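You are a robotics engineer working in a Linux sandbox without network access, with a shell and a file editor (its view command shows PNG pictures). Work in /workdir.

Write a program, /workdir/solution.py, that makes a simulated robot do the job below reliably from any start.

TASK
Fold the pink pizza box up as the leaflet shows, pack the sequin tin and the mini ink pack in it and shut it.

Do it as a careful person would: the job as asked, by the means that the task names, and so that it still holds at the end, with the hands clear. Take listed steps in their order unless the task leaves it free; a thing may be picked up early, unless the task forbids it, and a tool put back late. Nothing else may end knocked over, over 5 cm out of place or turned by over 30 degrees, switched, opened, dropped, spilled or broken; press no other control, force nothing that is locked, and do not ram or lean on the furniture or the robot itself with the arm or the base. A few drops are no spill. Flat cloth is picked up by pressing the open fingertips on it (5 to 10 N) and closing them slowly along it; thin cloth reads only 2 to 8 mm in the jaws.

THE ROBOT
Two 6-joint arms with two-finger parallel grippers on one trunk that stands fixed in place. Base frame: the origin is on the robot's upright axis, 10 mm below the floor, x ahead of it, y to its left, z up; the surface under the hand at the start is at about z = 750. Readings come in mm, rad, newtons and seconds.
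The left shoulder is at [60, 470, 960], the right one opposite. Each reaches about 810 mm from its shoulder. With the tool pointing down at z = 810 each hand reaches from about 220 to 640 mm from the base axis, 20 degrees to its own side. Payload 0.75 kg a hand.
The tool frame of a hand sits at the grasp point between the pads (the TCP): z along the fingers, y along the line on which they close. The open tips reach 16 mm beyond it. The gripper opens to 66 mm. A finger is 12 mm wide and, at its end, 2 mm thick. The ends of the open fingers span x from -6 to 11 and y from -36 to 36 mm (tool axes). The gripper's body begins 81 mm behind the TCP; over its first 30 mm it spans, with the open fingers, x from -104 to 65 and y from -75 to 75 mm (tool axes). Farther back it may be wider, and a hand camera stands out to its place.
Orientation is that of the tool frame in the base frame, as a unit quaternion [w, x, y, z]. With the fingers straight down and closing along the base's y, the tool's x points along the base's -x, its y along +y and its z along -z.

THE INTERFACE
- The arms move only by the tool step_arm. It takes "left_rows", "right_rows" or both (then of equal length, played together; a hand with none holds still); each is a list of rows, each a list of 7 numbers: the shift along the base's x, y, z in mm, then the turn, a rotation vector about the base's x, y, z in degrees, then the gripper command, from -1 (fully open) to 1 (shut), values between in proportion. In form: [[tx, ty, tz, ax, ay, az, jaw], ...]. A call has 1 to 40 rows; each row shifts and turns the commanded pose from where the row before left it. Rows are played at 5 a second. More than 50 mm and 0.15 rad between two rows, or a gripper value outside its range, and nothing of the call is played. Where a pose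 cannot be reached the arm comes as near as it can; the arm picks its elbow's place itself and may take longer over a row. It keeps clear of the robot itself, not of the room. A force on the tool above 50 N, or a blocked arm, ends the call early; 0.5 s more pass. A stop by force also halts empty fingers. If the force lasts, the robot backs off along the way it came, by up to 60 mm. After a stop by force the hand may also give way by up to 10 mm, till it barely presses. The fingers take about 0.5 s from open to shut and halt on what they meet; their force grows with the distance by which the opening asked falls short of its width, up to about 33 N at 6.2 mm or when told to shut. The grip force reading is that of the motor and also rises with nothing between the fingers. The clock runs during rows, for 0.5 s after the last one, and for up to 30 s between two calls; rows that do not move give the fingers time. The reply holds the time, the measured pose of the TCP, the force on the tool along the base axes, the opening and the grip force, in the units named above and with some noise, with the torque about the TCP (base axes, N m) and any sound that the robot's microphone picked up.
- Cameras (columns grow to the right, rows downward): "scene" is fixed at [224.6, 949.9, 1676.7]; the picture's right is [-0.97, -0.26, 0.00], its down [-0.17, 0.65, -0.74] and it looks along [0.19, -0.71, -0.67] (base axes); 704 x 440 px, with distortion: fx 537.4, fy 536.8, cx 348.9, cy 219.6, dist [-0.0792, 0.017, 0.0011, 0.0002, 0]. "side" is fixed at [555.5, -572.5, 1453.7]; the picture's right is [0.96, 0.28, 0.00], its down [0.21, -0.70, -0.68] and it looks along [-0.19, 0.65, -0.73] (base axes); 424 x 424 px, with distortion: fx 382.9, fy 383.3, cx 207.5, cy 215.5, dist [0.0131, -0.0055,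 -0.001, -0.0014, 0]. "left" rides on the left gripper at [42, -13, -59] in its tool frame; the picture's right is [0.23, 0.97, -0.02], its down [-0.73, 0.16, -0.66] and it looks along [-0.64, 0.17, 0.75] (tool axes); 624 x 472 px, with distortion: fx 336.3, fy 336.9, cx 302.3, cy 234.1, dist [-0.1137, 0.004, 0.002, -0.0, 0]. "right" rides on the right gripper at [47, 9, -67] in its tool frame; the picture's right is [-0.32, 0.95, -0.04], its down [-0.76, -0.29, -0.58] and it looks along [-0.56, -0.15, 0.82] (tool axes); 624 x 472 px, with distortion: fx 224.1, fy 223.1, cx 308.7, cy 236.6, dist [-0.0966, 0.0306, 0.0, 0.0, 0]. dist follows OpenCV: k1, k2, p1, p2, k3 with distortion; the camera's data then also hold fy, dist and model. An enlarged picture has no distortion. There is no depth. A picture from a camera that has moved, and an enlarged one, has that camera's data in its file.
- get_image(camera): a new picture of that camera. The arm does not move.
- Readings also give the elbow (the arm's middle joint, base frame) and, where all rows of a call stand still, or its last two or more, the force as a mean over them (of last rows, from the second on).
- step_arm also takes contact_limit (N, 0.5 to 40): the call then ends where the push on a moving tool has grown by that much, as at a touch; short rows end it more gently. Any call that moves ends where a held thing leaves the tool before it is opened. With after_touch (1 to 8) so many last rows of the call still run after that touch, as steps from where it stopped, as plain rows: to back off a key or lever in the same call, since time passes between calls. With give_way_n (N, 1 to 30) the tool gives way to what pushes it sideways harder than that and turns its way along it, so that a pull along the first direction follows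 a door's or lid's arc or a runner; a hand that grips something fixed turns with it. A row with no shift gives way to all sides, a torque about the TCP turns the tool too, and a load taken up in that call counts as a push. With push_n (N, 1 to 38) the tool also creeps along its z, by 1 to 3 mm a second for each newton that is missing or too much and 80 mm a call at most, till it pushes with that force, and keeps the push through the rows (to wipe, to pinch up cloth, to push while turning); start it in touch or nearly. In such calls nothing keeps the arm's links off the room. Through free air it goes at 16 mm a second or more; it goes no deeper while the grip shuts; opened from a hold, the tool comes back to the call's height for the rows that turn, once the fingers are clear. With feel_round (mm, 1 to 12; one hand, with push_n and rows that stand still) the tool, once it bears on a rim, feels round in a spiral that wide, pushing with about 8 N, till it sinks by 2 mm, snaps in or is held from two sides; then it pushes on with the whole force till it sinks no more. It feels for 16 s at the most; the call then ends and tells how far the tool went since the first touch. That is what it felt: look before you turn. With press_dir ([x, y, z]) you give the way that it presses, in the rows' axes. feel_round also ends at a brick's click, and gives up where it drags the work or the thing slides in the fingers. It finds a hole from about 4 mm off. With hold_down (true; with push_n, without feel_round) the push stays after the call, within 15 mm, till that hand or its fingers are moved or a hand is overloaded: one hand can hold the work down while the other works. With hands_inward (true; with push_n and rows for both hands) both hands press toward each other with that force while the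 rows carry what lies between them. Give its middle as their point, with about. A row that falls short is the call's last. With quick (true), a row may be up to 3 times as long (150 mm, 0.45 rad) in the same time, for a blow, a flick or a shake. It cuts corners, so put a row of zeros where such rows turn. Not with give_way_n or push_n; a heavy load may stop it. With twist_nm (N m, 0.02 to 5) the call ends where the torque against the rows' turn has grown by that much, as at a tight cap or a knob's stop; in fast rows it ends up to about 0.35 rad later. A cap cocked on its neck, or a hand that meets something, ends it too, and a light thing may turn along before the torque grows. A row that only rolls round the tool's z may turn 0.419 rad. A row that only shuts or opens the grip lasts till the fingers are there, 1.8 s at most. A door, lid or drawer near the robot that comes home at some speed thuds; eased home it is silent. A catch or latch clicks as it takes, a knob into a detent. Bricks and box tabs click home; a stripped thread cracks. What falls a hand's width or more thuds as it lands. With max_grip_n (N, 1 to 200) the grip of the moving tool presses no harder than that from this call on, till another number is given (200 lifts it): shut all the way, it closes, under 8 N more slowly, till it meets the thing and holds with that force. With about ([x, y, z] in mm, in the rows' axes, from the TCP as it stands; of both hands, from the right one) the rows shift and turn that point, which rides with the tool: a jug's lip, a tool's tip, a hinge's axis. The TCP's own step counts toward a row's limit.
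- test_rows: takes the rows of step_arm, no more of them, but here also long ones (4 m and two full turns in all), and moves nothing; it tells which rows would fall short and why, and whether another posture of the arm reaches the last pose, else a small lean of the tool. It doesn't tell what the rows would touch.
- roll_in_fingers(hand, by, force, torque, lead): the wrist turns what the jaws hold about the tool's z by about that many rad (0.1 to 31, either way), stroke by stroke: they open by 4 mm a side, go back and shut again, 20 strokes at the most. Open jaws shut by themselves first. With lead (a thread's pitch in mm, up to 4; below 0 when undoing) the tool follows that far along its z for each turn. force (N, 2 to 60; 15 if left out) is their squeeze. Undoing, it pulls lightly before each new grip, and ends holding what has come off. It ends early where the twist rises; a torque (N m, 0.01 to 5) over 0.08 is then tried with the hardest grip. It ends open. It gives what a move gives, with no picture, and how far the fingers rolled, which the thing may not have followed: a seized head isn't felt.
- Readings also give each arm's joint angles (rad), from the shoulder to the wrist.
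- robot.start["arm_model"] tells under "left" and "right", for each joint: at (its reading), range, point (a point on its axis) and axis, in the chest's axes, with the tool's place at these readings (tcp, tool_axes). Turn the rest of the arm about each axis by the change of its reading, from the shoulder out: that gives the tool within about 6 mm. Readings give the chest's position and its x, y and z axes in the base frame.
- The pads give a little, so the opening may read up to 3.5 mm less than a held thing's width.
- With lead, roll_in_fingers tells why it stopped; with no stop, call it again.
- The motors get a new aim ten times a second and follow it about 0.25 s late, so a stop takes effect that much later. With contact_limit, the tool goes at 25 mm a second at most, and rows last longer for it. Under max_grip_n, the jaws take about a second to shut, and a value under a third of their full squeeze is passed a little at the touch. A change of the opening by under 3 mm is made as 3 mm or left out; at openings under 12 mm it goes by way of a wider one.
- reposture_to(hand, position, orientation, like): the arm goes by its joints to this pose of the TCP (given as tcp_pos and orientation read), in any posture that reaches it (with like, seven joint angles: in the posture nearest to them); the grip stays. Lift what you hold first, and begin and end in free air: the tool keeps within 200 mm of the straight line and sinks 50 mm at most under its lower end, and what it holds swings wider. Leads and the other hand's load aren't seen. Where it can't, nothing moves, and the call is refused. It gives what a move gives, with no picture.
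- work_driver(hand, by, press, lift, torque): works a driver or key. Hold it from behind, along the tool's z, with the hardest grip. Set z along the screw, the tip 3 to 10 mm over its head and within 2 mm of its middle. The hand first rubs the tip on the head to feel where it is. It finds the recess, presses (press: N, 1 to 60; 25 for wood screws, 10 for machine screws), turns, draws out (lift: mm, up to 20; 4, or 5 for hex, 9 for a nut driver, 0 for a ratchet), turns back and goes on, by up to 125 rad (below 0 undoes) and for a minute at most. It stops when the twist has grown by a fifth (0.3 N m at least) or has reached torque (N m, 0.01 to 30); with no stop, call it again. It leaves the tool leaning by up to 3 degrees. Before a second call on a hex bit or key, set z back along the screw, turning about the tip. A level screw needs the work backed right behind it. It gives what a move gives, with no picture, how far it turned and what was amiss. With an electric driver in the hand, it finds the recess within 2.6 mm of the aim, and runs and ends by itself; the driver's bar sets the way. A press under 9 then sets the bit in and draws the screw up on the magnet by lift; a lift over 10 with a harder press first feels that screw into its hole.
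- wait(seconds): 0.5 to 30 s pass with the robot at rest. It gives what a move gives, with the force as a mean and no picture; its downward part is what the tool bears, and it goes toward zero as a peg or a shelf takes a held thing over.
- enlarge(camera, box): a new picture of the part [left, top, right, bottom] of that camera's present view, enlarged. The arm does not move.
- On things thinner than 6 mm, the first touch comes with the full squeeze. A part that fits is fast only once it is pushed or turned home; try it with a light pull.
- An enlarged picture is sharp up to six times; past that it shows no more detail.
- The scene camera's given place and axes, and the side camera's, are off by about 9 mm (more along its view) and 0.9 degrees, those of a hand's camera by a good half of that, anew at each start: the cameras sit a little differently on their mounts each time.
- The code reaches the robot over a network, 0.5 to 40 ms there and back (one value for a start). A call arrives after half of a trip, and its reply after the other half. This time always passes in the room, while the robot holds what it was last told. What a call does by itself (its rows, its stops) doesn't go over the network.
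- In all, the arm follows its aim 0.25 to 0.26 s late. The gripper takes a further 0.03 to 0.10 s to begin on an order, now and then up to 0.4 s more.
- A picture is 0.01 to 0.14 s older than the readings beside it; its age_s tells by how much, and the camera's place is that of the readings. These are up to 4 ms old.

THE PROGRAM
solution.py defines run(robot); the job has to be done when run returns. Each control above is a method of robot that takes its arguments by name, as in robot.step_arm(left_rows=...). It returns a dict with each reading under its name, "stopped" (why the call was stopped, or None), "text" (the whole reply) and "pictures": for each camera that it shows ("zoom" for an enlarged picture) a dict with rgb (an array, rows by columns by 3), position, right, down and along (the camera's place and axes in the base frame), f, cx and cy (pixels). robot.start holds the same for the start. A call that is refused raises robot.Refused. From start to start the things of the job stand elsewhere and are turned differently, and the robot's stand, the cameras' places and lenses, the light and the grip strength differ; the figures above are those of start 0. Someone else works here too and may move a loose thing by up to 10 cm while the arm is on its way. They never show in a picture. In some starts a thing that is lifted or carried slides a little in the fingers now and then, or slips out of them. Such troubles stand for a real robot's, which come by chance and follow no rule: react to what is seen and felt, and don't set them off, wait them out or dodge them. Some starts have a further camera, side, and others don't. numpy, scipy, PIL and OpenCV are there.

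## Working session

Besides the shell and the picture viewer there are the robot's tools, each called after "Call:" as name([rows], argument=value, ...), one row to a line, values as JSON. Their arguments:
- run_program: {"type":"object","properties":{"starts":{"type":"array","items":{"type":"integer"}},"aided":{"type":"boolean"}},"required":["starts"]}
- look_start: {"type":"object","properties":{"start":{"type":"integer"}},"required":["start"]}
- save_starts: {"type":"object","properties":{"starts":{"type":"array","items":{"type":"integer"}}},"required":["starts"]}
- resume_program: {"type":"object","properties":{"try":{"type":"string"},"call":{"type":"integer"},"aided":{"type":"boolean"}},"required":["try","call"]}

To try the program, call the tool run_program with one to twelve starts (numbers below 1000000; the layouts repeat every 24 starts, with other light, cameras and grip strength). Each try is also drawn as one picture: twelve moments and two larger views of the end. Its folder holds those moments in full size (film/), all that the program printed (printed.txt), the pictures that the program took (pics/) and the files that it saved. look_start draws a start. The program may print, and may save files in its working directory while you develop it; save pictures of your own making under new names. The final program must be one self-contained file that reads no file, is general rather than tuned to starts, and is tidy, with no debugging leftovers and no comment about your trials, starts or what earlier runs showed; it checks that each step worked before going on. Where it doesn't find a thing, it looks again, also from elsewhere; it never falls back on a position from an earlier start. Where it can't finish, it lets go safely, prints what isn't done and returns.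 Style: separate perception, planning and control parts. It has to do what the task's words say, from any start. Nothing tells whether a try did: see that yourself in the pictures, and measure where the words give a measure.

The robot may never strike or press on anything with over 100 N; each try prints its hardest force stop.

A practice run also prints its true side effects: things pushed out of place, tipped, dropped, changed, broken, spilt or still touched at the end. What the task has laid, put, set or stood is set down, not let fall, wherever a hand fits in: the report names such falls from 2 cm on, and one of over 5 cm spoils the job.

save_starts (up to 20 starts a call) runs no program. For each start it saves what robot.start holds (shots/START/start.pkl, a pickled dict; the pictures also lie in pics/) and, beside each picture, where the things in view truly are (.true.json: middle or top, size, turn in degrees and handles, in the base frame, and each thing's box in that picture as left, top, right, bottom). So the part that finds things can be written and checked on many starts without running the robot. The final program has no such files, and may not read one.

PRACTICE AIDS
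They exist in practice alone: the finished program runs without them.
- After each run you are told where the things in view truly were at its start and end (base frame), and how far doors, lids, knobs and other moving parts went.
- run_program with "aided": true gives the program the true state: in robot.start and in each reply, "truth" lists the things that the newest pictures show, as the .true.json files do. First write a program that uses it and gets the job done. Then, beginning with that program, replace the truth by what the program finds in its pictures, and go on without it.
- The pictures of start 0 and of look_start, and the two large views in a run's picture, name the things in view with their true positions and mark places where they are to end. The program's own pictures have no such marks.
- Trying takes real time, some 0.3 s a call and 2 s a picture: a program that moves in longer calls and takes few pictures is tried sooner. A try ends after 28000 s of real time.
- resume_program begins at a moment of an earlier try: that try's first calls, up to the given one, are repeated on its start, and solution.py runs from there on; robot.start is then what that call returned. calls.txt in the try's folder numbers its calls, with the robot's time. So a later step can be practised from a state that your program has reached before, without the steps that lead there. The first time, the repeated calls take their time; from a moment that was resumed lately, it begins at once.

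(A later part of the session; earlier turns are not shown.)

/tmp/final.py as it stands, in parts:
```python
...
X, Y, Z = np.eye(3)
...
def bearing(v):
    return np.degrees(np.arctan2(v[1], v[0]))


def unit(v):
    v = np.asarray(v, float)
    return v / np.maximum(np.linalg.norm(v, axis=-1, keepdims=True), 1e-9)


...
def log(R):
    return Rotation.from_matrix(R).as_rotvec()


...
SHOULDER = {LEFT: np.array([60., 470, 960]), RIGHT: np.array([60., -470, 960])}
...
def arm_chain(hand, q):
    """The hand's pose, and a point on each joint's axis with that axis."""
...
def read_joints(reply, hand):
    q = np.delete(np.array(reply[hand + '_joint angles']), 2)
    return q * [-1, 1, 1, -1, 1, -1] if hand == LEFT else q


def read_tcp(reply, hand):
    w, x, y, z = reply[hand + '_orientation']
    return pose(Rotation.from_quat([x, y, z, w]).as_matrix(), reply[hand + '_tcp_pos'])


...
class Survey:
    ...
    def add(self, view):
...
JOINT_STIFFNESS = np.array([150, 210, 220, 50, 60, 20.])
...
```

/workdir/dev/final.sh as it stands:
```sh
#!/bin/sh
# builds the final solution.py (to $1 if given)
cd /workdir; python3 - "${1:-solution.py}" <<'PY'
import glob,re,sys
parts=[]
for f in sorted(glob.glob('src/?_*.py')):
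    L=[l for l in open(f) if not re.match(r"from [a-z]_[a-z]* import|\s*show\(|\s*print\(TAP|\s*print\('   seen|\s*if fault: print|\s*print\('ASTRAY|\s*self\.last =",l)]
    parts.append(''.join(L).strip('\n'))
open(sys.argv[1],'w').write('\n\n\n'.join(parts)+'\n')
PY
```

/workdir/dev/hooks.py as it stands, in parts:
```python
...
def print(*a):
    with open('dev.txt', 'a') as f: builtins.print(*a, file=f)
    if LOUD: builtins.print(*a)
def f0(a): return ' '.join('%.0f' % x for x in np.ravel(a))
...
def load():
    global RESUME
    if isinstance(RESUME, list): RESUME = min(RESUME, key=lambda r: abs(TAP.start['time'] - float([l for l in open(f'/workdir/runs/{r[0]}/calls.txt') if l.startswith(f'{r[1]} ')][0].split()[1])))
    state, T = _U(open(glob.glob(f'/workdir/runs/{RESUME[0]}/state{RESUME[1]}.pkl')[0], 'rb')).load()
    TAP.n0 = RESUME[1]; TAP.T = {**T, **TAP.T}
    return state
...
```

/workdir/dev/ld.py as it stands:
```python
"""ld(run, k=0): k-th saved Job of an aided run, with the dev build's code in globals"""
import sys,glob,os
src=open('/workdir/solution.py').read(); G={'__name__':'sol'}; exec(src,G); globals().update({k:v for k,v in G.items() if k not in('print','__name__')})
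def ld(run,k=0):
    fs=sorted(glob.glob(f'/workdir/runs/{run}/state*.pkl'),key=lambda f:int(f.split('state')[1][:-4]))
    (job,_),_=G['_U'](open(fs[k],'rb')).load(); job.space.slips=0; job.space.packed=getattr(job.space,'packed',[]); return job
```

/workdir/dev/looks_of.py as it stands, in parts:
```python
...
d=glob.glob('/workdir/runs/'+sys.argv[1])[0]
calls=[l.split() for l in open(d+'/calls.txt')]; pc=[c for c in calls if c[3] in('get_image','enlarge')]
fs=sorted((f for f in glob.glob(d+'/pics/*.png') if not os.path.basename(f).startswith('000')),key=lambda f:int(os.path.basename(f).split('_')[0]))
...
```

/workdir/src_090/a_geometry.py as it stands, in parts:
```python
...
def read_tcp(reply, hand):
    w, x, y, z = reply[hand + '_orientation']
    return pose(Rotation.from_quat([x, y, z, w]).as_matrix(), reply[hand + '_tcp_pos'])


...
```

```bash
cd /workdir/dev; cat > /tmp/t3.py <<'E'
from ld import *
for s in (138,108,101,248,112,157,265):
    L=pickle.load(open(f'/workdir/runs/091_start{s}/log.pkl','rb')); lines=open(f'/workdir/runs/091_start{s}/dev.txt').read().split('\n'); seen=set()
    for j,l in enumerate(lines):
        if 'shove' not in l: continue
        h='right' if 'shoveR' in l else 'left'; w=lines[j+1].split()
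        if w[0]=='FAULT': i=int(w[1])
        elif w[0].isdigit(): i=max(i for i in range(int(w[0])) if L[i][0]=='get_image' and L[i][1]['camera']==h)+3
        else: continue
        rows=np.array(L[i][1][h+'_rows']); a,b=L[i-1][2],L[i][2]; T=read_tcp(a,h); d=unit(rows[:,:3].sum(0)*[1,1,0]); out=unit((T[:3,3]-SHOULDER[h])*[1,1,0])
        q=read_joints(a,h); Tt,pts,ax=arm_chain(h,q); J=np.cross(ax,Tt[:3,3]-pts)/1000; C=J.T@np.diag(1/JOINT_STIFFNESS)@J
        key=(round(bearing(d)/15),bool(b['stopped']))
        if key in seen: continue
        seen.add(key); print(s,i,h,f0(T[:3,3]),'outward %.1f'%(d@out),'tips lead %.0f'%np.degrees(np.arcsin(T[:3,2]@d)),'dig %.2f'%(Z@C@d/C[2,2]),len(rows),'STOP' if b['stopped'] else '', f0(np.subtract(b[h+'_tcp_pos'],T[:3,3])), f0(rows[:,:3].sum(0)))
E
PYTHONPATH=.:$PYTHONPATH python3 /tmp/t3.py
```

```text
Traceback (most recent call last):
  File "/tmp/t3.py", line 10, in <module>
    rows=np.array(L[i][1][h+'_rows']); a,b=L[i-1][2],L[i][2]; T=read_tcp(a,h); d=unit(rows[:,:3].sum(0)*[1,1,0]); out=unit((T[:3,3]-SHOULDER[h])*[1,1,0])
                  ~~~~~~~^^^^^^^^^^^
KeyError: 'left_rows'
```

```bash
cd /workdir/dev; sed -i "s/        rows=np.array(L\[i\]\[1\]\[h+'_rows'\]);/        if w[0]!='FAULT': i=max(range(i-1,i+2),key=lambda i:len(L[i][1].get(h+'_rows',[])))\n        rows=np.array(L[i][1][h+'_rows']);/" /tmp/t3.py; PYTHONPATH=.:$PYTHONPATH python3 /tmp/t3.py
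```

```text
Traceback (most recent call last):
  File "/tmp/t3.py", line 11, in <module>
    rows=np.array(L[i][1][h+'_rows']); a,b=L[i-1][2],L[i][2]; T=read_tcp(a,h); d=unit(rows[:,:3].sum(0)*[1,1,0]); out=unit((T[:3,3]-SHOULDER[h])*[1,1,0])
                  ~~~~~~~^^^^^^^^^^^
KeyError: 'left_rows'
```

```bash
cd /workdir/dev; sed -i "s/        rows=np.array(L\[i\]\[1\]\[h+'_rows'\]);/        if h+'_rows' not in L[i][1]: continue\n        rows=np.array(L[i][1][h+'_rows']);/" /tmp/t3.py; PYTHONPATH=.:$PYTHONPATH python3 /tmp/t3.py; sed -n 73,96p ../runs/091_start138/calls.txt | tr '\n' ';'
```

```text
138 94 right 357 -166 770 outward 0.6 tips lead -14 dig 0.32 20 STOP -0 0 -7 -9 68 46
138 160 right 343 -108 828 outward -0.8 tips lead 14 dig -0.32 30  -5 -149 181 -12 -160 165
138 169 right 544 -119 772 outward 0.7 tips lead 15 dig 0.39 18 STOP 6 4 -9 7 43 57
138 267 right 544 -81 829 outward -1.0 tips lead -9 dig -0.38 27  -205 -179 177 -214 -185 149
138 317 right 436 -90 826 outward -1.0 tips lead 0 dig -0.44 30  -98 -168 179 -106 -177 157
138 401 right 433 -148 769 outward 0.7 tips lead 0 dig 0.47 19 STOP 1 3 -7 8 67 52
73 134.5 s step_arm;74 135.5 s step_arm;75 135.5 s enlarge;76 137.5 s step_arm;77 139.8 s step_arm;78 143.6 s step_arm;79 144.5 s step_arm;80 144.5 s get_image;81 146.4 s step_arm;82 151.0 s step_arm;83 152.3 s step_arm;84 154.5 s step_arm;85 155.4 s step_arm;86 158.7 s step_arm;87 159.7 s step_arm;88 159.7 s get_image;89 159.8 s enlarge;90 168.8 s step_arm;91 169.7 s step_arm;92 169.8 s get_image;93 171.7 s step_arm;94 174.7 s step_arm;95 175.5 s reposture_to;96 176.3 s reposture_to;Traceback (most recent call last):
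  File "/tmp/t3.py", line 12, in <module>
    rows=np.array(L[i][1][h+'_rows']); a,b=L[i-1][2],L[i][2]; T=read_tcp(a,h); d=unit(rows[:,:3].sum(0)*[1,1,0]); out=unit((T[:3,3]-SHOULDER[h])*[1,1,0])
                                                                ~~~~~~~~^^^^^
  File "<string>", line 186, in read_tcp
KeyError: 'left_orientation'
```

```bash
cd /workdir/dev
(timeout 560 python3 -u fake.py $(cut -d' ' -f1-12 layouts.txt)) > /tmp/f0.txt 2>&1 & (timeout 560 python3 -u fake.py $(cut -d' ' -f13-24 layouts.txt)) > /tmp/f1.txt 2>&1; wait; cat /tmp/f0.txt /tmp/f1.txt | sed -E 's/ m-?[0-9]+//g;s/margins[-0-9 ]*//g;s/ ?\|[a-z]*/|/g' | cut -c1-200
```

```text
10| >434 200 -4 carry| >386 240 -4 carry|| >326 160 12 carry| >326 160 -4 carry| >374 180 -12 carry| >350 120 -4 carry r14| r14|
3| >386 220 36 carry| >362 220 4 carry|| >338 160 12 carry| >338 160 -4 carry| >338 180 4 carry >374 180 -12 carry| >362 120 -4 carry r14| r14|
33| >410 200 28 carry| >398 220 -4 carry|| >374 140 12 carry|| >374 160 -12 carry| >350 120 -4 carry r14| r14|
98| >446 300 4 carry| >422 280 -12 carry| >386 260 -4 carry| >350 160 12 carry| >350 160 -4 carry| >374 180 -12 carry| >362 120 -4 carry r14| r14|
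100| >434 140 16 drag >350 200 4 carry||| >350 140 4 carry|| >374 160 -12 carry| >374 120 -4 carry r14| r14|
101| >410 60 38 drag >362 80 28 carry| >350 160 12 carry||| >350 160 -4 carry| >374 180 -12 carry| >350 120 -4 carry r14| r14|
107| >314 220 -20 drag >434 220 -4 carry| >410 240 -4 carry|| >374 140 12 carry|| >410 160 -4 carry| >386 100 -4 carry r14| r14|
127| >290 140 -3 drag >434 220 4 carry| >386 220 4 carry|| >338 160 12 carry| >338 160 -4 carry| >374 180 -12 carry| >350 120 -4 carry r14| r14|
145| >326 280 31 drag+B >398 280 36 carry| >362 280 4 carry| >314 300 -4 carry| >326 200 28 carry| >326 200 -4 carry| >374 220 -12 carry| >290 160 -4 carry r14| r14|
240| >434 180 -2 drag >386 200 20 carry| >386 200 -4 carry|| >362 140 4 carry|| >374 160 -12 carry| >362 120 -4 carry r14| r14|
246|| >374 180 -4 carry|| >362 120 4 carry|| >314 100 -4 carry >362 100 -12 carry| r14| r14|
248| >446 180 -20 drag >398 320 4 carry| >386 280 -4 carry| >386 260 -4 carry| >374 120 4 carry|| >374 140 -12 carry| r14| r14|
186.828 MB
17| >314 180 -7 drag >434 180 12 carry| >386 200 -4 carry|| >362 140 4 carry|| >374 160 -12 carry| >362 120 -4 carry r14| r14|
20| >314 160 2 drag >434 180 12 carry| >386 200 -4 carry|| >362 140 12 carry|| >374 160 -12 carry| >338 120 -4 carry r14| r14|
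22| >374 220 12 carry| >386 220 -4 carry|| >374 140 12 carry|| >374 160 -12 carry| >350 120 -4 carry r14| r14|
21| >338 160 7 drag >434 180 4 carry| >386 200 -4 carry|| >386 140 12 carry|| >410 160 -4 carry| >386 100 -4 carry r14| r14|
47| >326 200 -6 drag >434 200 -4 carry| >398 220 -4 carry|| >398 140 12 carry|| >410 160 -4 carry| >398 100 -4 carry r14| r14|
110| >326 180 1 drag >398 60 36 carry| >386 200 -4 carry|| >386 140 12 carry|| >410 160 -4 carry| >386 100 -4 carry r14| r14|
111| >290 180 -27 drag >434 180 12 carry| >386 200 -4 carry|| >362 140 12 carry|| >374 140 -12 carry| r14| r14|
112| >410 380 -42 drag| >410 300 -12 carry| >386 260 -4 carry| >362 160 12 carry|| >374 180 -12 carry| >338 140 -4 carry r14| r14|
108| >446 160 17 drag >398 320 -4 carry| >398 280 -12 carry|| >386 140 4 carry|| >410 160 -4 carry| >374 120 -4 carry r14| r14|
115| >434 220 -16 drag >374 220 12 carry| >386 220 -4 carry|| >362 140 4 carry|| >374 160 -12 carry| >374 120 -4 carry r14| r14|
138| >458 180 5 drag+B >422 380 -36 carry| >410 280 -12 carry| >398 240 -4 carry| >362 120 -4 carry|| >374 140 -12 carry| >374 100 -4 carry r14| r14|
157| >314 220 5 drag+B >422 240 20 drag| >338 240 -4 carry|| >326 160 12 carry| >326 160 -4 carry| >374 180 -12 carry| >314 140 -4 carry r14| r14|
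188.124 MB
```

```bash
cd /workdir/dev; ./final.sh /tmp/final.py; python3 lint.py; ./final.sh; diff <(cat ../runs/090_start265/solution.py) ../solution.py | grep '^>' | cut -c3-
```

```text
unused ['__getitem__', 'run']
undefined set()
long []
["print('Trying again:', trouble)", "print(f'Stopped: {trouble}. Not done: ' + '; '.join(name for name, _ in stages[number:]) + '.')", "print('The box is folded, packed and shut.')"]
FREE_EDGES = [*product(('inner wall', 'lid flap'), (1, 2, 3)),
              *((side + part, edge) for side in SIDES
                for part, edge in ((' side', 2), (' front ear', 3), (' back ear', 1), (' lid wing', 6)))]
def plans_to_shove(spot, heading, distance, gap, push=8):
    """Pushes an edge of the card ahead of two fingertips that slide on the table."""
    for lean, yaw in product((0, 15, 30, -15), bearing(heading) + np.array([180, 0])):
        start, end = (shift(*spot + way * heading) @ attitude(yaw, lean, bearing(heading))
                      for way in (-16, distance - 3))
        yield [Way(shift(z=9) @ start, gap)], [Way(start, speed=3), *[Way(start, push=push)] * 2,
                                               Way(end, push=push, speed=6), Way(shift(z=30) @ end, speed=10)]
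def shoves(box, centre, spread, hands):
    """Where each short push on a free edge takes the card, with a hand and its plans for it.

    The card's friction acts round `centre`, at a mean square distance `spread`; a push that passes beside it turns it.
    """
    for name, edge in FREE_EDGES:
        ends = np.roll(box.corners(name), -edge, 0)[:2]
        spot, gap = np.r_[ends.mean(0)[:2], box['z']], min(OPEN, np.linalg.norm(ends[1] - ends[0]) - 18)
        heading = unit(box.placed[name][:3, :3] @ PANELS[name].normals[edge] * [-1, -1, 0])
        lever = np.cross(spot - centre, heading)[2]
        lever -= np.clip(lever, -gap / 2, gap / 2)
        for distance in (12, 25, 45) if ends[:, 2].max() < box['z'] + 8 else ():
            share = distance / (spread + lever ** 2)
            T = (shift(*centre + share * spread * heading) @ turn(Z, np.degrees(share * lever))
                 @ shift(*-centre) @ box.frame)
            goal = box.but({'x': T[0, 3], 'y': T[1, 3], 'yaw': bearing(T[:3, 0])})
            yield from ((goal, hand, plans_to_shove(spot, heading, distance, gap)) for hand in hands)


def standing_walls(box):
    return [side for side in ('right', 'left') if box[side + ' side'] > 65]


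def plans_to_move(box, goal, slips):
    """Fingertips that have slipped on the card before are not tried often again, and never beside a standing wall."""
    walls = standing_walls(box)
    if slips < (4, 1, 0)[len(walls)]:
        yield from (plan_drag(box, goal, y, attitude(yaw, lean, yaw))
                    for y, lean, yaw in product((50, 150), (0, 20, -20), (-90, 90, 0, 180)))
        self.slips = 0
    def rate_places(self, box, steps, shoved=False):
        Flat card that is dragged turns under the fingertips only a little, and only on a long way.
        flat = shoved or not standing_walls(box)
        turns = np.arange(-30, 31, 10) if shoved else np.array([0, -10, 10])
        yaws = wrap(box['yaw'] + turns) if flat else range(-36, 37, 8)
        places, cost = (values[way > 10 * turning * (flat and not shoved)] for values in (places, cost))
    def direct_moves(self, box, steps, now):
        """Places with more margin than now, the best first, each with the plans that take the box there."""
        for place in places[order[worth[order]][:200]]:
            yield goal, LEFT, plans_to_move(box, goal, self.slips)

    def helpful_shoves(self, box, steps, now):
        """The shoves that gain margin or, while there is none, take the box nearer to a good place; the best first.

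        If the board lies on the card, the right hand is kept free to hold it.
        """
        def prospect(b, margin):
            merits = margins - 0.06 * remoteness(places, b['x'], b['y'], b['yaw'])
            return margin if margin > -4 else merits[margins > now + 4].max(initial=-99) - self.AMPLE - 4

        places, margins, _ = self.rate_places(box, steps, shoved=True)
        points = place_points(box, EDGE_PANEL, EDGE_POINT)
        under_board = self.table.board.distance(points) < -2
        weights = 1 / len(points) + 4 * under_board / max(under_board.sum(), 1)
        centre = np.average(points, 0, weights)
        spread = 0.6 * np.average(((points - centre) ** 2).sum(1), 0, weights)
        moves = list(shoves(box, centre, spread, [LEFT] if under_board.any() else [LEFT, RIGHT]))
        reached = self.margins(box, steps, np.array([move[0].frame for move in moves]) @ inv(box.frame))
        gains = {move: prospect(move[0], margin) - prospect(box, now) for move, margin in zip(moves, reached)}
        yield from sorted((move for move in moves if gains[move] > 0.2), key=gains.get, reverse=True)

    def plan_room(self, box, steps, enough):
        """A better place for the box to do these steps at and the step that moves it there, or None if it may stay.

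        Card that slips under the fingertips is shoved, and no more than the hands need.
        """
        now = self.margins(box, steps, np.eye(4)[None])[0]
        for_hands = min(self.choose(*step)[1] for step in steps)
        if now > enough or self.slips and for_hands > 0 and not standing_walls(box):
            return None
        direct = self.direct_moves(box, steps, now)
        shoving = self.helpful_shoves(box, steps, now) if self.slips and for_hands <= 0 else ()
        for goal, hand, plans in chain(direct, shoving) if standing_walls(box) else chain(shoving, direct):
                plan, margin = self.choose(hand, plans)
                    return goal, (hand, [plan])
MOST_SETBACKS = 5
        for enough in (5, 2, -1, -4, -4, -4):
            goal, (hand, plans) = move
                self.withdraw(RIGHT if hand == LEFT else LEFT)
            self.rig.move(hand, *self.begin((hand, plans))[0])
            self.space.slips += gone < 0.3 * (meant - 8)
        setbacks = 0
                setbacks += 1
                if setbacks > MOST_SETBACKS:
                    raise
        for name in SIDE_WALLS:
            if self.box[name] < 60:
                self.fold_side_wall(name)
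```

```bash
cd /workdir; rm -rf src_092; cp -r src src_092; cmp solution.py /tmp/final.py && tail -3 solution.py; df -h . | tail -1
```

```text
                job.recover()
            return
    print('The box is folded, packed and shut.')
/dev/vda        252G   29G   53G  36% /
```

Call:
run_program(starts=[270,271,272,273,274,275,276,277,278,279])

```text
start 270: the program ran to its end; ended at 1482 s after 612 calls; force stops 0; side effects: none; picture: runs/092_start270/film.png
truly, at the start (base frame, mm): pink pizza box middle [368.0, 153.0, 736.0], turned 51.0 degrees; sequin tin middle [301.0, -170.0, 752.0], turned 166.0 degrees; pink pizza box inside top [367.0, 154.0, 737.0], turned 51.0 degrees; mini ink pack middle [372.0, -205.0, 752.0], turned 147.0 degrees; pink pizza box back wall middle [297.0, 210.0, 736.0], turned to -0.0 degrees (shut 90.0, open 0.0); pink pizza box left side middle [301.0, 69.0, 736.0], turned to -0.0 degrees (shut 90.0, open 0.0); pink pizza box left back ear middle [231.0, 126.0, 736.0], turned to 0.0 degrees (shut 90.0, open 0.0); pink pizza box front wall middle [439.0, 96.0, 736.0], turned to -0.0 degrees (shut 90.0, open 0.0); pink pizza box right side middle [435.0, 237.0, 736.0], turned to -0.0 degrees (shut 90.0, open 0.0); pink pizza box left front ear middle [373.0, 12.0, 736.0], turned to -0.0 degrees (shut 90.0, open 0.0); pink pizza box wall top middle [461.0, 79.0, 736.0], turned to -0.0 degrees (shut 90.0, open 0.0); pink pizza box right back ear middle [364.0, 292.0, 736.0], turned to 0.0 degrees (shut 90.0, open 0.0); pink pizza box lid middle [229.0, 264.0, 736.0], turned to -0.0 degrees (shut 90.0, open 0.0); pink pizza box left lid wing middle [166.0, 190.0, 736.0], turned to 0.0 degrees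 (shut 90.0, open 0.0); small project board middle [336.0, -203.0, 740.0], turned -109.0 degrees; pink pizza box inner wall middle [483.0, 61.0, 736.0], turned to 0.0 degrees (shut 90.0, open 0.0)
truly, at the end (base frame, mm): pink pizza box middle [383.0, 93.0, 736.0], turned -8.0 degrees; sequin tin middle [415.0, 95.0, 746.0], turned 132.0 degrees; pink pizza box inside top [383.0, 94.0, 737.0], turned -8.0 degrees; mini ink pack middle [352.0, 99.0, 746.0], turned -97.0 degrees; small project board middle [336.0, -203.0, 740.0], turned -109.0 degrees; teal dotty washi roll middle [360.0, -431.0, 743.0], turned -125.0 degrees; purple dotty washi roll middle [229.0, -418.0, 743.0], turned -71.0 degrees; pink pizza box left back ear middle [339.0, 162.0, 762.0], turned to 89.5 degrees (shut 90.0, open 0.0); pink pizza box back wall middle [392.0, 158.0, 763.0], turned to 87.8 degrees (shut 90.0, open 0.0); keeper bar middle [461.0, -479.0, 741.0], turned -105.0 degrees; pink pizza box lid middle [384.0, 99.0, 785.0], turned to 95.0 degrees (shut 90.0, open 0.0); pink pizza box wall top middle [375.0, 31.0, 788.0], turned to 95.9 degrees (shut 90.0, open 0.0); pink pizza box right back ear middle [444.0, 148.0, 762.0], turned to 89.5 degrees (shut 90.0, open 0.0); orange dotty washi roll middle [373.0, -537.0, 743.0], turned 140.0 degrees; pink pizza box left lid wing middle [306.0, 106.0, 766.0], turned to 88.1 degrees (shut 90.0, open 0.0); pink pizza box front wall middle [375.0, 29.0, 763.0], turned to 89.5 degrees (shut 90.0, open 0.0)
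truly, parts that move: pink pizza box back wall turns from 90 (shut) to 0 (open) degrees: -0 at the start, -1.2 to 90.5 on the way, 87.8 at the end; pink pizza box left side turns from 90 (shut) to 0 (open) degrees: -0 at the start, -0 to 135.5 on the way, 89.8 at the end; pink pizza box left back ear turns from 90 (shut) to 0 (open) degrees: 0 at the start, 0 to 148.3 on the way, 89.5 at the end; pink pizza box front wall turns from 90 (shut) to 0 (open) degrees: -0 at the start, -2 to 90.5 on the way, 89.5 at the end; pink pizza box right side turns from 90 (shut) to 0 (open) degrees: -0 at the start, -0 to 135.9 on the way, 91 at the end; pink pizza box left front ear turns from 90 (shut) to 0 (open) degrees: -0 at the start, -0.5 to 148 on the way, 89.6 at the end; pink pizza box wall top turns from 90 (shut) to 0 (open) degrees: -0 at the start, -4.4 to 97 on the way, 95.9 at the end; pink pizza box right back ear turns from 90 (shut) to 0 (open) degrees: 0 at the start, -0.1 to 150 on the way, 89.5 at the end
The box is folded, packed and shut.

start 271: the program ran to its end; ended at 779 s after 471 calls; force stops 0; side effects: none; picture: runs/092_start271/film.png
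truly, at the start (base frame, mm): pink pizza box middle [365.0, 43.0, 741.0], turned -3.0 degrees; sequin tin middle [318.0, -362.0, 756.0], turned -56.0 degrees; pink pizza box inside top [365.0, 45.0, 742.0], turned -3.0 degrees; mini ink pack middle [277.0, -282.0, 756.0], turned 89.0 degrees; pink pizza box left front ear middle [253.0, -42.0, 741.0], turned to -0.0 degrees (shut 90.0, open 0.0); pink pizza box left side middle [258.0, 50.0, 741.0], turned to -0.0 degrees (shut 90.0, open 0.0); pink pizza box front wall middle [359.0, -47.0, 741.0], turned to -0.0 degrees (shut 90.0, open 0.0); pink pizza box wall top middle [358.0, -76.0, 741.0], turned to -0.0 degrees (shut 90.0, open 0.0); pink pizza box inner wall middle [356.0, -103.0, 741.0], turned to 0.0 degrees (shut 90.0, open 0.0); pink pizza box left back ear middle [263.0, 139.0, 741.0], turned to 0.0 degrees (shut 90.0, open 0.0); pink pizza box back wall middle [370.0, 134.0, 741.0], turned to -0.0 degrees (shut 90.0, open 0.0); pink pizza box right front ear middle [466.0, -54.0, 741.0], turned to -0.0 degrees (shut 90.0, open 0.0); pink pizza box right side middle [471.0, 37.0, 741.0], turned to -0.0 degrees (shut 90.0, open 0.0); pink pizza box right back ear middle [476.0, 127.0, 741.0], turned to 0.0 degrees (shut 90.0, open 0.0); pink pizza box left lid wing middle [278.0, 230.0, 741.0], turned to 0.0 degrees (shut 90.0, open 0.0); pink pizza box lid middle [375.0, 221.0, 741.0], turned to 0.0 degrees (shut 90.0, open 0.0)
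truly, at the end (base frame, mm): pink pizza box middle [229.0, 180.0, 741.0], turned 14.0 degrees; sequin tin middle [318.0, -362.0, 756.0], turned -56.0 degrees; pink pizza box inside top [229.0, 181.0, 742.0], turned 14.0 degrees; mini ink pack middle [277.0, -282.0, 756.0], turned 89.0 degrees; small project board middle [292.0, -316.0, 744.0], turned 12.0 degrees; pink pizza box right back ear middle [311.0, 293.0, 741.0], turned to 0.1 degrees (shut 90.0, open 0.0); pink pizza box right lid wing middle [280.0, 379.0, 741.0], turned to 0.0 degrees (shut 90.0, open 0.0); pink pizza box right side middle [333.0, 205.0, 741.0], turned to 0.6 degrees (shut 90.0, open 0.0); pink pizza box back wall middle [207.0, 268.0, 741.0], turned to 0.0 degrees (shut 90.0, open 0.0); pink pizza box lid middle [187.0, 352.0, 741.0], turned to -0.0 degrees (shut 90.0, open 0.0); pink pizza box right front ear middle [355.0, 117.0, 741.0], turned to 0.0 degrees (shut 90.0, open 0.0); pink pizza box lid flap middle [167.0, 433.0, 741.0], turned to 0.0 degrees (shut 90.0, open 0.0); grey tub middle [605.0, -394.0, 780.0], turned -99.0 degrees; pink pizza box front wall middle [251.0, 92.0, 741.0], turned to 0.0 degrees (shut 90.0, open 0.0); tea towel middle [607.0, -412.0, 767.0], its own corners [[589.0, -368.0, 745.0], [698.0, -390.0, 751.0], [709.0, -454.0, 824.0], [507.0, -512.0, 752.0]], 23% lying open; pink pizza box left back ear middle [104.0, 241.0, 741.0], turned to -0.0 degrees (shut 90.0, open 0.0)
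truly, parts that move: pink pizza box left front ear turns from 90 (shut) to 0 (open) degrees: -0 at the start, -0 to -0 on the way, 0 at the end; pink pizza box left side turns from 90 (shut) to 0 (open) degrees: -0 at the start, -0 to -0 on the way, 0 at the end; pink pizza box front wall turns from 90 (shut) to 0 (open) degrees: -0 at the start, -0 to 0.1 on the way, 0 at the end; pink pizza box wall top turns from 90 (shut) to 0 (open) degrees: -0 at the start, -0 to -0 on the way, 0 at the end; pink pizza box inner wall turns from 90 (shut) to 0 (open) degrees: 0 at the start, 0 to 0 on the way, -0 at the end; pink pizza box left back ear turns from 90 (shut) to 0 (open) degrees: 0 at the start, 0 to 0 on the way, -0 at the end; pink pizza box back wall turns from 90 (shut) to 0 (open) degrees: -0 at the start, -0 to -0 on the way, 0 at the end; pink pizza box right front ear turns from 90 (shut) to 0 (open) degrees: -0 at the start, -0 to 0.1 on the way, 0 at the end
Stopped: the right side does not stay up. Not done: fold the side walls up; fold the ears in; raise the front wall; roll the inner wall into its slots; fold the back wall; fold the wings and the flap of the lid; pack the sequin tin; pack the mini ink pack; shut the box.

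start 272: the program ran to its end; ended at 1484 s after 702 calls; force stops 0; side effects: none; picture: runs/092_start272/film.png
truly, at the start (base frame, mm): pink pizza box middle [481.0, 96.0, 747.0], turned -20.0 degrees; sequin tin middle [405.0, -165.0, 762.0], turned -2.0 degrees; pink pizza box inside top [482.0, 97.0, 748.0], turned -20.0 degrees; mini ink pack middle [472.0, -229.0, 762.0], turned -143.0 degrees; pink pizza box left side middle [381.0, 133.0, 747.0], turned to -0.0 degrees (shut 90.0, open 0.0); pink pizza box left front ear middle [349.0, 48.0, 747.0], turned to -0.0 degrees (shut 90.0, open 0.0); pink pizza box left back ear middle [413.0, 218.0, 747.0], turned to 0.0 degrees (shut 90.0, open 0.0); pink pizza box front wall middle [450.0, 11.0, 747.0], turned to -0.0 degrees (shut 90.0, open 0.0); pink pizza box wall top middle [440.0, -16.0, 747.0], turned to -0.0 degrees (shut 90.0, open 0.0); pink pizza box inner wall middle [430.0, -42.0, 747.0], turned to 0.0 degrees (shut 90.0, open 0.0); small project board middle [449.0, -207.0, 750.0], turned -111.0 degrees; pink pizza box back wall middle [513.0, 181.0, 747.0], turned to -0.0 degrees (shut 90.0, open 0.0); pink pizza box left lid wing middle [454.0, 300.0, 747.0], turned to 0.0 degrees (shut 90.0, open 0.0); pink pizza box right side middle [582.0, 59.0, 747.0], turned to -0.0 degrees (shut 90.0, open 0.0); pink pizza box right front ear middle [549.0, -27.0, 747.0], turned to -0.0 degrees (shut 90.0, open 0.0); pink pizza box lid middle [543.0, 262.0, 747.0], turned to 0.0 degrees (shut 90.0, open 0.0)
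truly, at the end (base frame, mm): pink pizza box middle [376.0, 98.0, 747.0], turned -5.0 degrees; sequin tin middle [404.0, 98.0, 756.0], turned -10.0 degrees; pink pizza box inside top [376.0, 99.0, 748.0], turned -5.0 degrees; mini ink pack middle [343.0, 105.0, 756.0], turned -95.0 degrees; small project board middle [449.0, -207.0, 750.0], turned -111.0 degrees; pink pizza box wall top middle [370.0, 35.0, 799.0], turned to 95.8 degrees (shut 90.0, open 0.0); pink pizza box back wall middle [382.0, 163.0, 773.0], turned to 87.8 degrees (shut 90.0, open 0.0); pink pizza box left back ear middle [328.0, 165.0, 773.0], turned to 89.5 degrees (shut 90.0, open 0.0); pink pizza box right back ear middle [434.0, 155.0, 773.0], turned to 89.5 degrees (shut 90.0, open 0.0); teal dotty washi roll middle [405.0, -538.0, 754.0], turned -162.0 degrees; pink pizza box lid middle [376.0, 103.0, 796.0], turned to 95.0 degrees (shut 90.0, open 0.0); pink pizza box front wall middle [370.0, 33.0, 773.0], turned to 89.5 degrees (shut 90.0, open 0.0); pink pizza box left front ear middle [319.0, 40.0, 773.0], turned to 89.6 degrees (shut 90.0, open 0.0); pink pizza box inner wall middle [371.0, 38.0, 773.0], turned to 83.4 degrees (shut 90.0, open 0.0); pink pizza box right front ear middle [422.0, 31.0, 773.0], turned to 89.6 degrees (shut 90.0, open 0.0); pink pizza box lid flap middle [371.0, 42.0, 771.0], turned to 84.7 degrees (shut 90.0, open 0.0)
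truly, parts that move: pink pizza box left side turns from 90 (shut) to 0 (open) degrees: -0 at the start, -0 to 135.6 on the way, 89.8 at the end; pink pizza box left front ear turns from 90 (shut) to 0 (open) degrees: -0 at the start, -0 to 146.2 on the way, 89.6 at the end; pink pizza box left back ear turns from 90 (shut) to 0 (open) degrees: 0 at the start, -0.4 to 145.2 on the way, 89.5 at the end; pink pizza box front wall turns from 90 (shut) to 0 (open) degrees: -0 at the start, -2.3 to 90.5 on the way, 89.5 at the end; pink pizza box wall top turns from 90 (shut) to 0 (open) degrees: -0 at the start, -4.7 to 97 on the way, 95.8 at the end; pink pizza box inner wall turns from 90 (shut) to 0 (open) degrees: 0 at the start, -5 to 130.3 on the way, 83.4 at the end; pink pizza box back wall turns from 90 (shut) to 0 (open) degrees: -0 at the start, -0.8 to 90.9 on the way, 87.8 at the end; pink pizza box left lid wing turns from 90 (shut) to 0 (open) degrees: 0 at the start, 0 to 151.8 on the way, 89.7 at the end
The box is folded, packed and shut.

start 273: the program ran to its end; ended at 1445 s after 664 calls; force stops 0; side effects: none; picture: runs/092_start273/film.png
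truly, at the start (base frame, mm): pink pizza box middle [478.0, 149.0, 736.0], turned 30.0 degrees; sequin tin middle [359.0, -158.0, 751.0], turned 58.0 degrees; pink pizza box inside top [477.0, 150.0, 737.0], turned 30.0 degrees; mini ink pack middle [338.0, -232.0, 752.0], turned -20.0 degrees; small project board middle [352.0, -185.0, 739.0], turned -179.0 degrees; pink pizza box left back ear middle [340.0, 173.0, 736.0], turned to 0.0 degrees (shut 90.0, open 0.0); pink pizza box left lid wing middle [302.0, 257.0, 736.0], turned to 0.0 degrees (shut 90.0, open 0.0); pink pizza box left front ear middle [431.0, 16.0, 736.0], turned to -0.0 degrees (shut 90.0, open 0.0); pink pizza box left side middle [385.0, 95.0, 736.0], turned to -0.0 degrees (shut 90.0, open 0.0); pink pizza box back wall middle [432.0, 227.0, 736.0], turned to -0.0 degrees (shut 90.0, open 0.0); pink pizza box lid middle [388.0, 303.0, 736.0], turned to 0.0 degrees (shut 90.0, open 0.0); pink pizza box lid flap middle [346.0, 374.0, 736.0], turned to 0.0 degrees (shut 90.0, open 0.0); pink pizza box inner wall middle [552.0, 22.0, 736.0], turned to -0.0 degrees (shut 90.0, open 0.0); pink pizza box wall top middle [537.0, 46.0, 736.0], turned to -0.0 degrees (shut 90.0, open 0.0); pink pizza box front wall middle [523.0, 71.0, 736.0], turned to -0.0 degrees (shut 90.0, open 0.0); pink pizza box right back ear middle [524.0, 281.0, 736.0], turned to 0.0 degrees (shut 90.0, open 0.0)
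truly, at the end (base frame, mm): pink pizza box middle [337.0, 120.0, 736.0], turned -4.0 degrees; sequin tin middle [369.0, 123.0, 745.0], turned 60.0 degrees; pink pizza box inside top [337.0, 121.0, 737.0], turned -4.0 degrees; mini ink pack middle [304.0, 125.0, 746.0], turned -94.0 degrees; small project board middle [360.0, -186.0, 739.0], turned 179.0 degrees; purple dotty washi roll middle [372.0, -473.0, 743.0], turned -96.0 degrees; teal dotty washi roll middle [444.0, -491.0, 743.0], turned -151.0 degrees; pink pizza box back wall middle [341.0, 185.0, 763.0], turned to 87.8 degrees (shut 90.0, open 0.0); pink pizza box right back ear middle [394.0, 178.0, 762.0], turned to 89.5 degrees (shut 90.0, open 0.0); pink pizza box left back ear middle [288.0, 186.0, 762.0], turned to 89.5 degrees (shut 90.0, open 0.0); pink pizza box lid middle [337.0, 125.0, 785.0], turned to 95.0 degrees (shut 90.0, open 0.0); pink pizza box wall top middle [332.0, 57.0, 788.0], turned to 95.4 degrees (shut 90.0, open 0.0); keeper bar middle [510.0, -500.0, 741.0], turned -100.0 degrees; pink pizza box right lid wing middle [414.0, 117.0, 766.0], turned to 89.9 degrees (shut 90.0, open 0.0); pink pizza box front wall middle [332.0, 55.0, 763.0], turned to 89.5 degrees (shut 90.0, open 0.0); pink pizza box right side middle [417.0, 114.0, 763.0], turned to 90.6 degrees (shut 90.0, open 0.0)
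truly, parts that move: pink pizza box left back ear turns from 90 (shut) to 0 (open) degrees: 0 at the start, 0 to 146.8 on the way, 89.5 at the end; pink pizza box left lid wing turns from 90 (shut) to 0 (open) degrees: 0 at the start, 0 to 150.2 on the way, 89.7 at the end; pink pizza box left front ear turns from 90 (shut) to 0 (open) degrees: -0 at the start, -0.8 to 147.4 on the way, 89.6 at the end; pink pizza box left side turns from 90 (shut) to 0 (open) degrees: -0 at the start, -0 to 135.2 on the way, 89.8 at the end; pink pizza box back wall turns from 90 (shut) to 0 (open) degrees: -0 at the start, -1.4 to 90.5 on the way, 87.8 at the end; pink pizza box lid turns from 90 (shut) to 0 (open) degrees: 0 at the start, -12.1 to 95.1 on the way, 95 at the end; pink pizza box lid flap turns from 90 (shut) to 0 (open) degrees: 0 at the start, -26.2 to 122.8 on the way, 84.7 at the end; pink pizza box inner wall turns from 90 (shut) to 0 (open) degrees: -0 at the start, -6.4 to 131.5 on the way, 83.8 at the end
The box is folded, packed and shut.

start 274: the program ran to its end; ended at 1358 s after 626 calls; force stops 0; side effects: none; picture: runs/092_start274/film.png
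truly, at the start (base frame, mm): pink pizza box middle [309.0, 173.0, 736.0], turned -6.0 degrees; sequin tin middle [312.0, -204.0, 751.0], turned 57.0 degrees; pink pizza box inside top [309.0, 174.0, 737.0], turned -6.0 degrees; mini ink pack middle [307.0, -111.0, 751.0], turned -144.0 degrees; small project board middle [307.0, -169.0, 739.0], turned -1.0 degrees; pink pizza box inner wall middle [295.0, 26.0, 736.0], turned to 0.0 degrees (shut 90.0, open 0.0); pink pizza box wall top middle [297.0, 54.0, 736.0], turned to -0.0 degrees (shut 90.0, open 0.0); pink pizza box front wall middle [300.0, 82.0, 736.0], turned to -0.0 degrees (shut 90.0, open 0.0); pink pizza box right front ear middle [406.0, 71.0, 736.0], turned to -0.0 degrees (shut 90.0, open 0.0); pink pizza box right side middle [415.0, 162.0, 736.0], turned to -0.0 degrees (shut 90.0, open 0.0); pink pizza box back wall middle [318.0, 263.0, 736.0], turned to -0.0 degrees (shut 90.0, open 0.0); pink pizza box left side middle [202.0, 183.0, 736.0], turned to -0.0 degrees (shut 90.0, open 0.0); pink pizza box right back ear middle [424.0, 252.0, 736.0], turned to 0.0 degrees (shut 90.0, open 0.0); pink pizza box left front ear middle [194.0, 92.0, 736.0], turned to -0.0 degrees (shut 90.0, open 0.0); pink pizza box left back ear middle [211.0, 273.0, 736.0], turned to 0.0 degrees (shut 90.0, open 0.0); grey tub middle [584.0, -201.0, 775.0], turned -97.0 degrees
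truly, at the end (base frame, mm): pink pizza box middle [358.0, 114.0, 736.0], turned -4.0 degrees; sequin tin middle [388.0, 116.0, 745.0], turned 52.0 degrees; pink pizza box inside top [358.0, 115.0, 737.0], turned -4.0 degrees; mini ink pack middle [323.0, 113.0, 745.0], turned 87.0 degrees; small project board middle [307.0, -169.0, 739.0], turned -1.0 degrees; teal dotty washi roll middle [323.0, -478.0, 742.0], turned -113.0 degrees; purple dotty washi roll middle [185.0, -449.0, 742.0], turned -54.0 degrees; tea towel middle [588.0, -219.0, 761.0], its own corners [[570.0, -175.0, 740.0], [679.0, -195.0, 746.0], [691.0, -259.0, 819.0], [489.0, -320.0, 746.0]], 23% lying open; pink pizza box back wall middle [362.0, 180.0, 762.0], turned to 87.8 degrees (shut 90.0, open 0.0); grey tub middle [585.0, -201.0, 775.0], turned -98.0 degrees; pink pizza box left back ear middle [309.0, 180.0, 762.0], turned to 89.5 degrees (shut 90.0, open 0.0); pink pizza box right back ear middle [415.0, 173.0, 762.0], turned to 89.5 degrees (shut 90.0, open 0.0); keeper bar middle [411.0, -526.0, 740.0], turned -119.0 degrees; pink pizza box lid middle [358.0, 120.0, 785.0], turned to 95.0 degrees (shut 90.0, open 0.0); orange dotty washi roll middle [298.0, -547.0, 742.0], turned 144.0 degrees; pink pizza box wall top middle [353.0, 52.0, 788.0], turned to 95.8 degrees (shut 90.0, open 0.0)
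truly, parts that move: pink pizza box inner wall turns from 90 (shut) to 0 (open) degrees: 0 at the start, -2.5 to 131.1 on the way, 83.4 at the end; pink pizza box wall top turns from 90 (shut) to 0 (open) degrees: -0 at the start, -4.8 to 97.1 on the way, 95.8 at the end; pink pizza box front wall turns from 90 (shut) to 0 (open) degrees: -0 at the start, -2.9 to 90.5 on the way, 89.5 at the end; pink pizza box right front ear turns from 90 (shut) to 0 (open) degrees: -0 at the start, -1.2 to 149.9 on the way, 89.6 at the end; pink pizza box right side turns from 90 (shut) to 0 (open) degrees: -0 at the start, -0 to 135.4 on the way, 89.9 at the end; pink pizza box back wall turns from 90 (shut) to 0 (open) degrees: -0 at the start, -0.8 to 90.5 on the way, 87.8 at the end; pink pizza box left side turns from 90 (shut) to 0 (open) degrees: -0 at the start, -0 to 134.7 on the way, 89.8 at the end; pink pizza box right back ear turns from 90 (shut) to 0 (open) degrees: 0 at the start, -0.2 to 148.9 on the way, 89.5 at the end
The box is folded, packed and shut.

start 275: the program ran to its end; ended at 1565 s after 724 calls; force stops 0; side effects: none; picture: runs/092_start275/film.png
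truly, at the start (base frame, mm): pink pizza box middle [389.0, 116.0, 734.0], turned -20.0 degrees; sequin tin middle [299.0, -220.0, 750.0], turned 43.0 degrees; pink pizza box inside top [389.0, 117.0, 735.0], turned -20.0 degrees; mini ink pack middle [403.0, -251.0, 750.0], turned -15.0 degrees; small project board middle [349.0, -252.0, 737.0], turned -116.0 degrees; grey tub middle [621.0, -311.0, 773.0], turned -97.0 degrees; tea towel middle [624.0, -329.0, 760.0], its own corners [[605.0, -285.0, 738.0], [714.0, -303.0, 744.0], [728.0, -366.0, 817.0], [527.0, -432.0, 745.0]], 23% lying open; pink pizza box left side middle [288.0, 152.0, 734.0], turned to -0.0 degrees (shut 90.0, open 0.0); pink pizza box front wall middle [358.0, 30.0, 734.0], turned to -0.0 degrees (shut 90.0, open 0.0); pink pizza box left front ear middle [257.0, 66.0, 734.0], turned to -0.0 degrees (shut 90.0, open 0.0); pink pizza box wall top middle [348.0, 4.0, 734.0], turned to -0.0 degrees (shut 90.0, open 0.0); pink pizza box back wall middle [419.0, 201.0, 734.0], turned to -0.0 degrees (shut 90.0, open 0.0); pink pizza box left back ear middle [319.0, 237.0, 734.0], turned to 0.0 degrees (shut 90.0, open 0.0); pink pizza box right front ear middle [458.0, -7.0, 734.0], turned to -0.0 degrees (shut 90.0, open 0.0); pink pizza box inner wall middle [339.0, -23.0, 734.0], turned to 0.0 degrees (shut 90.0, open 0.0); pink pizza box right side middle [489.0, 79.0, 734.0], turned to -0.0 degrees (shut 90.0, open 0.0)
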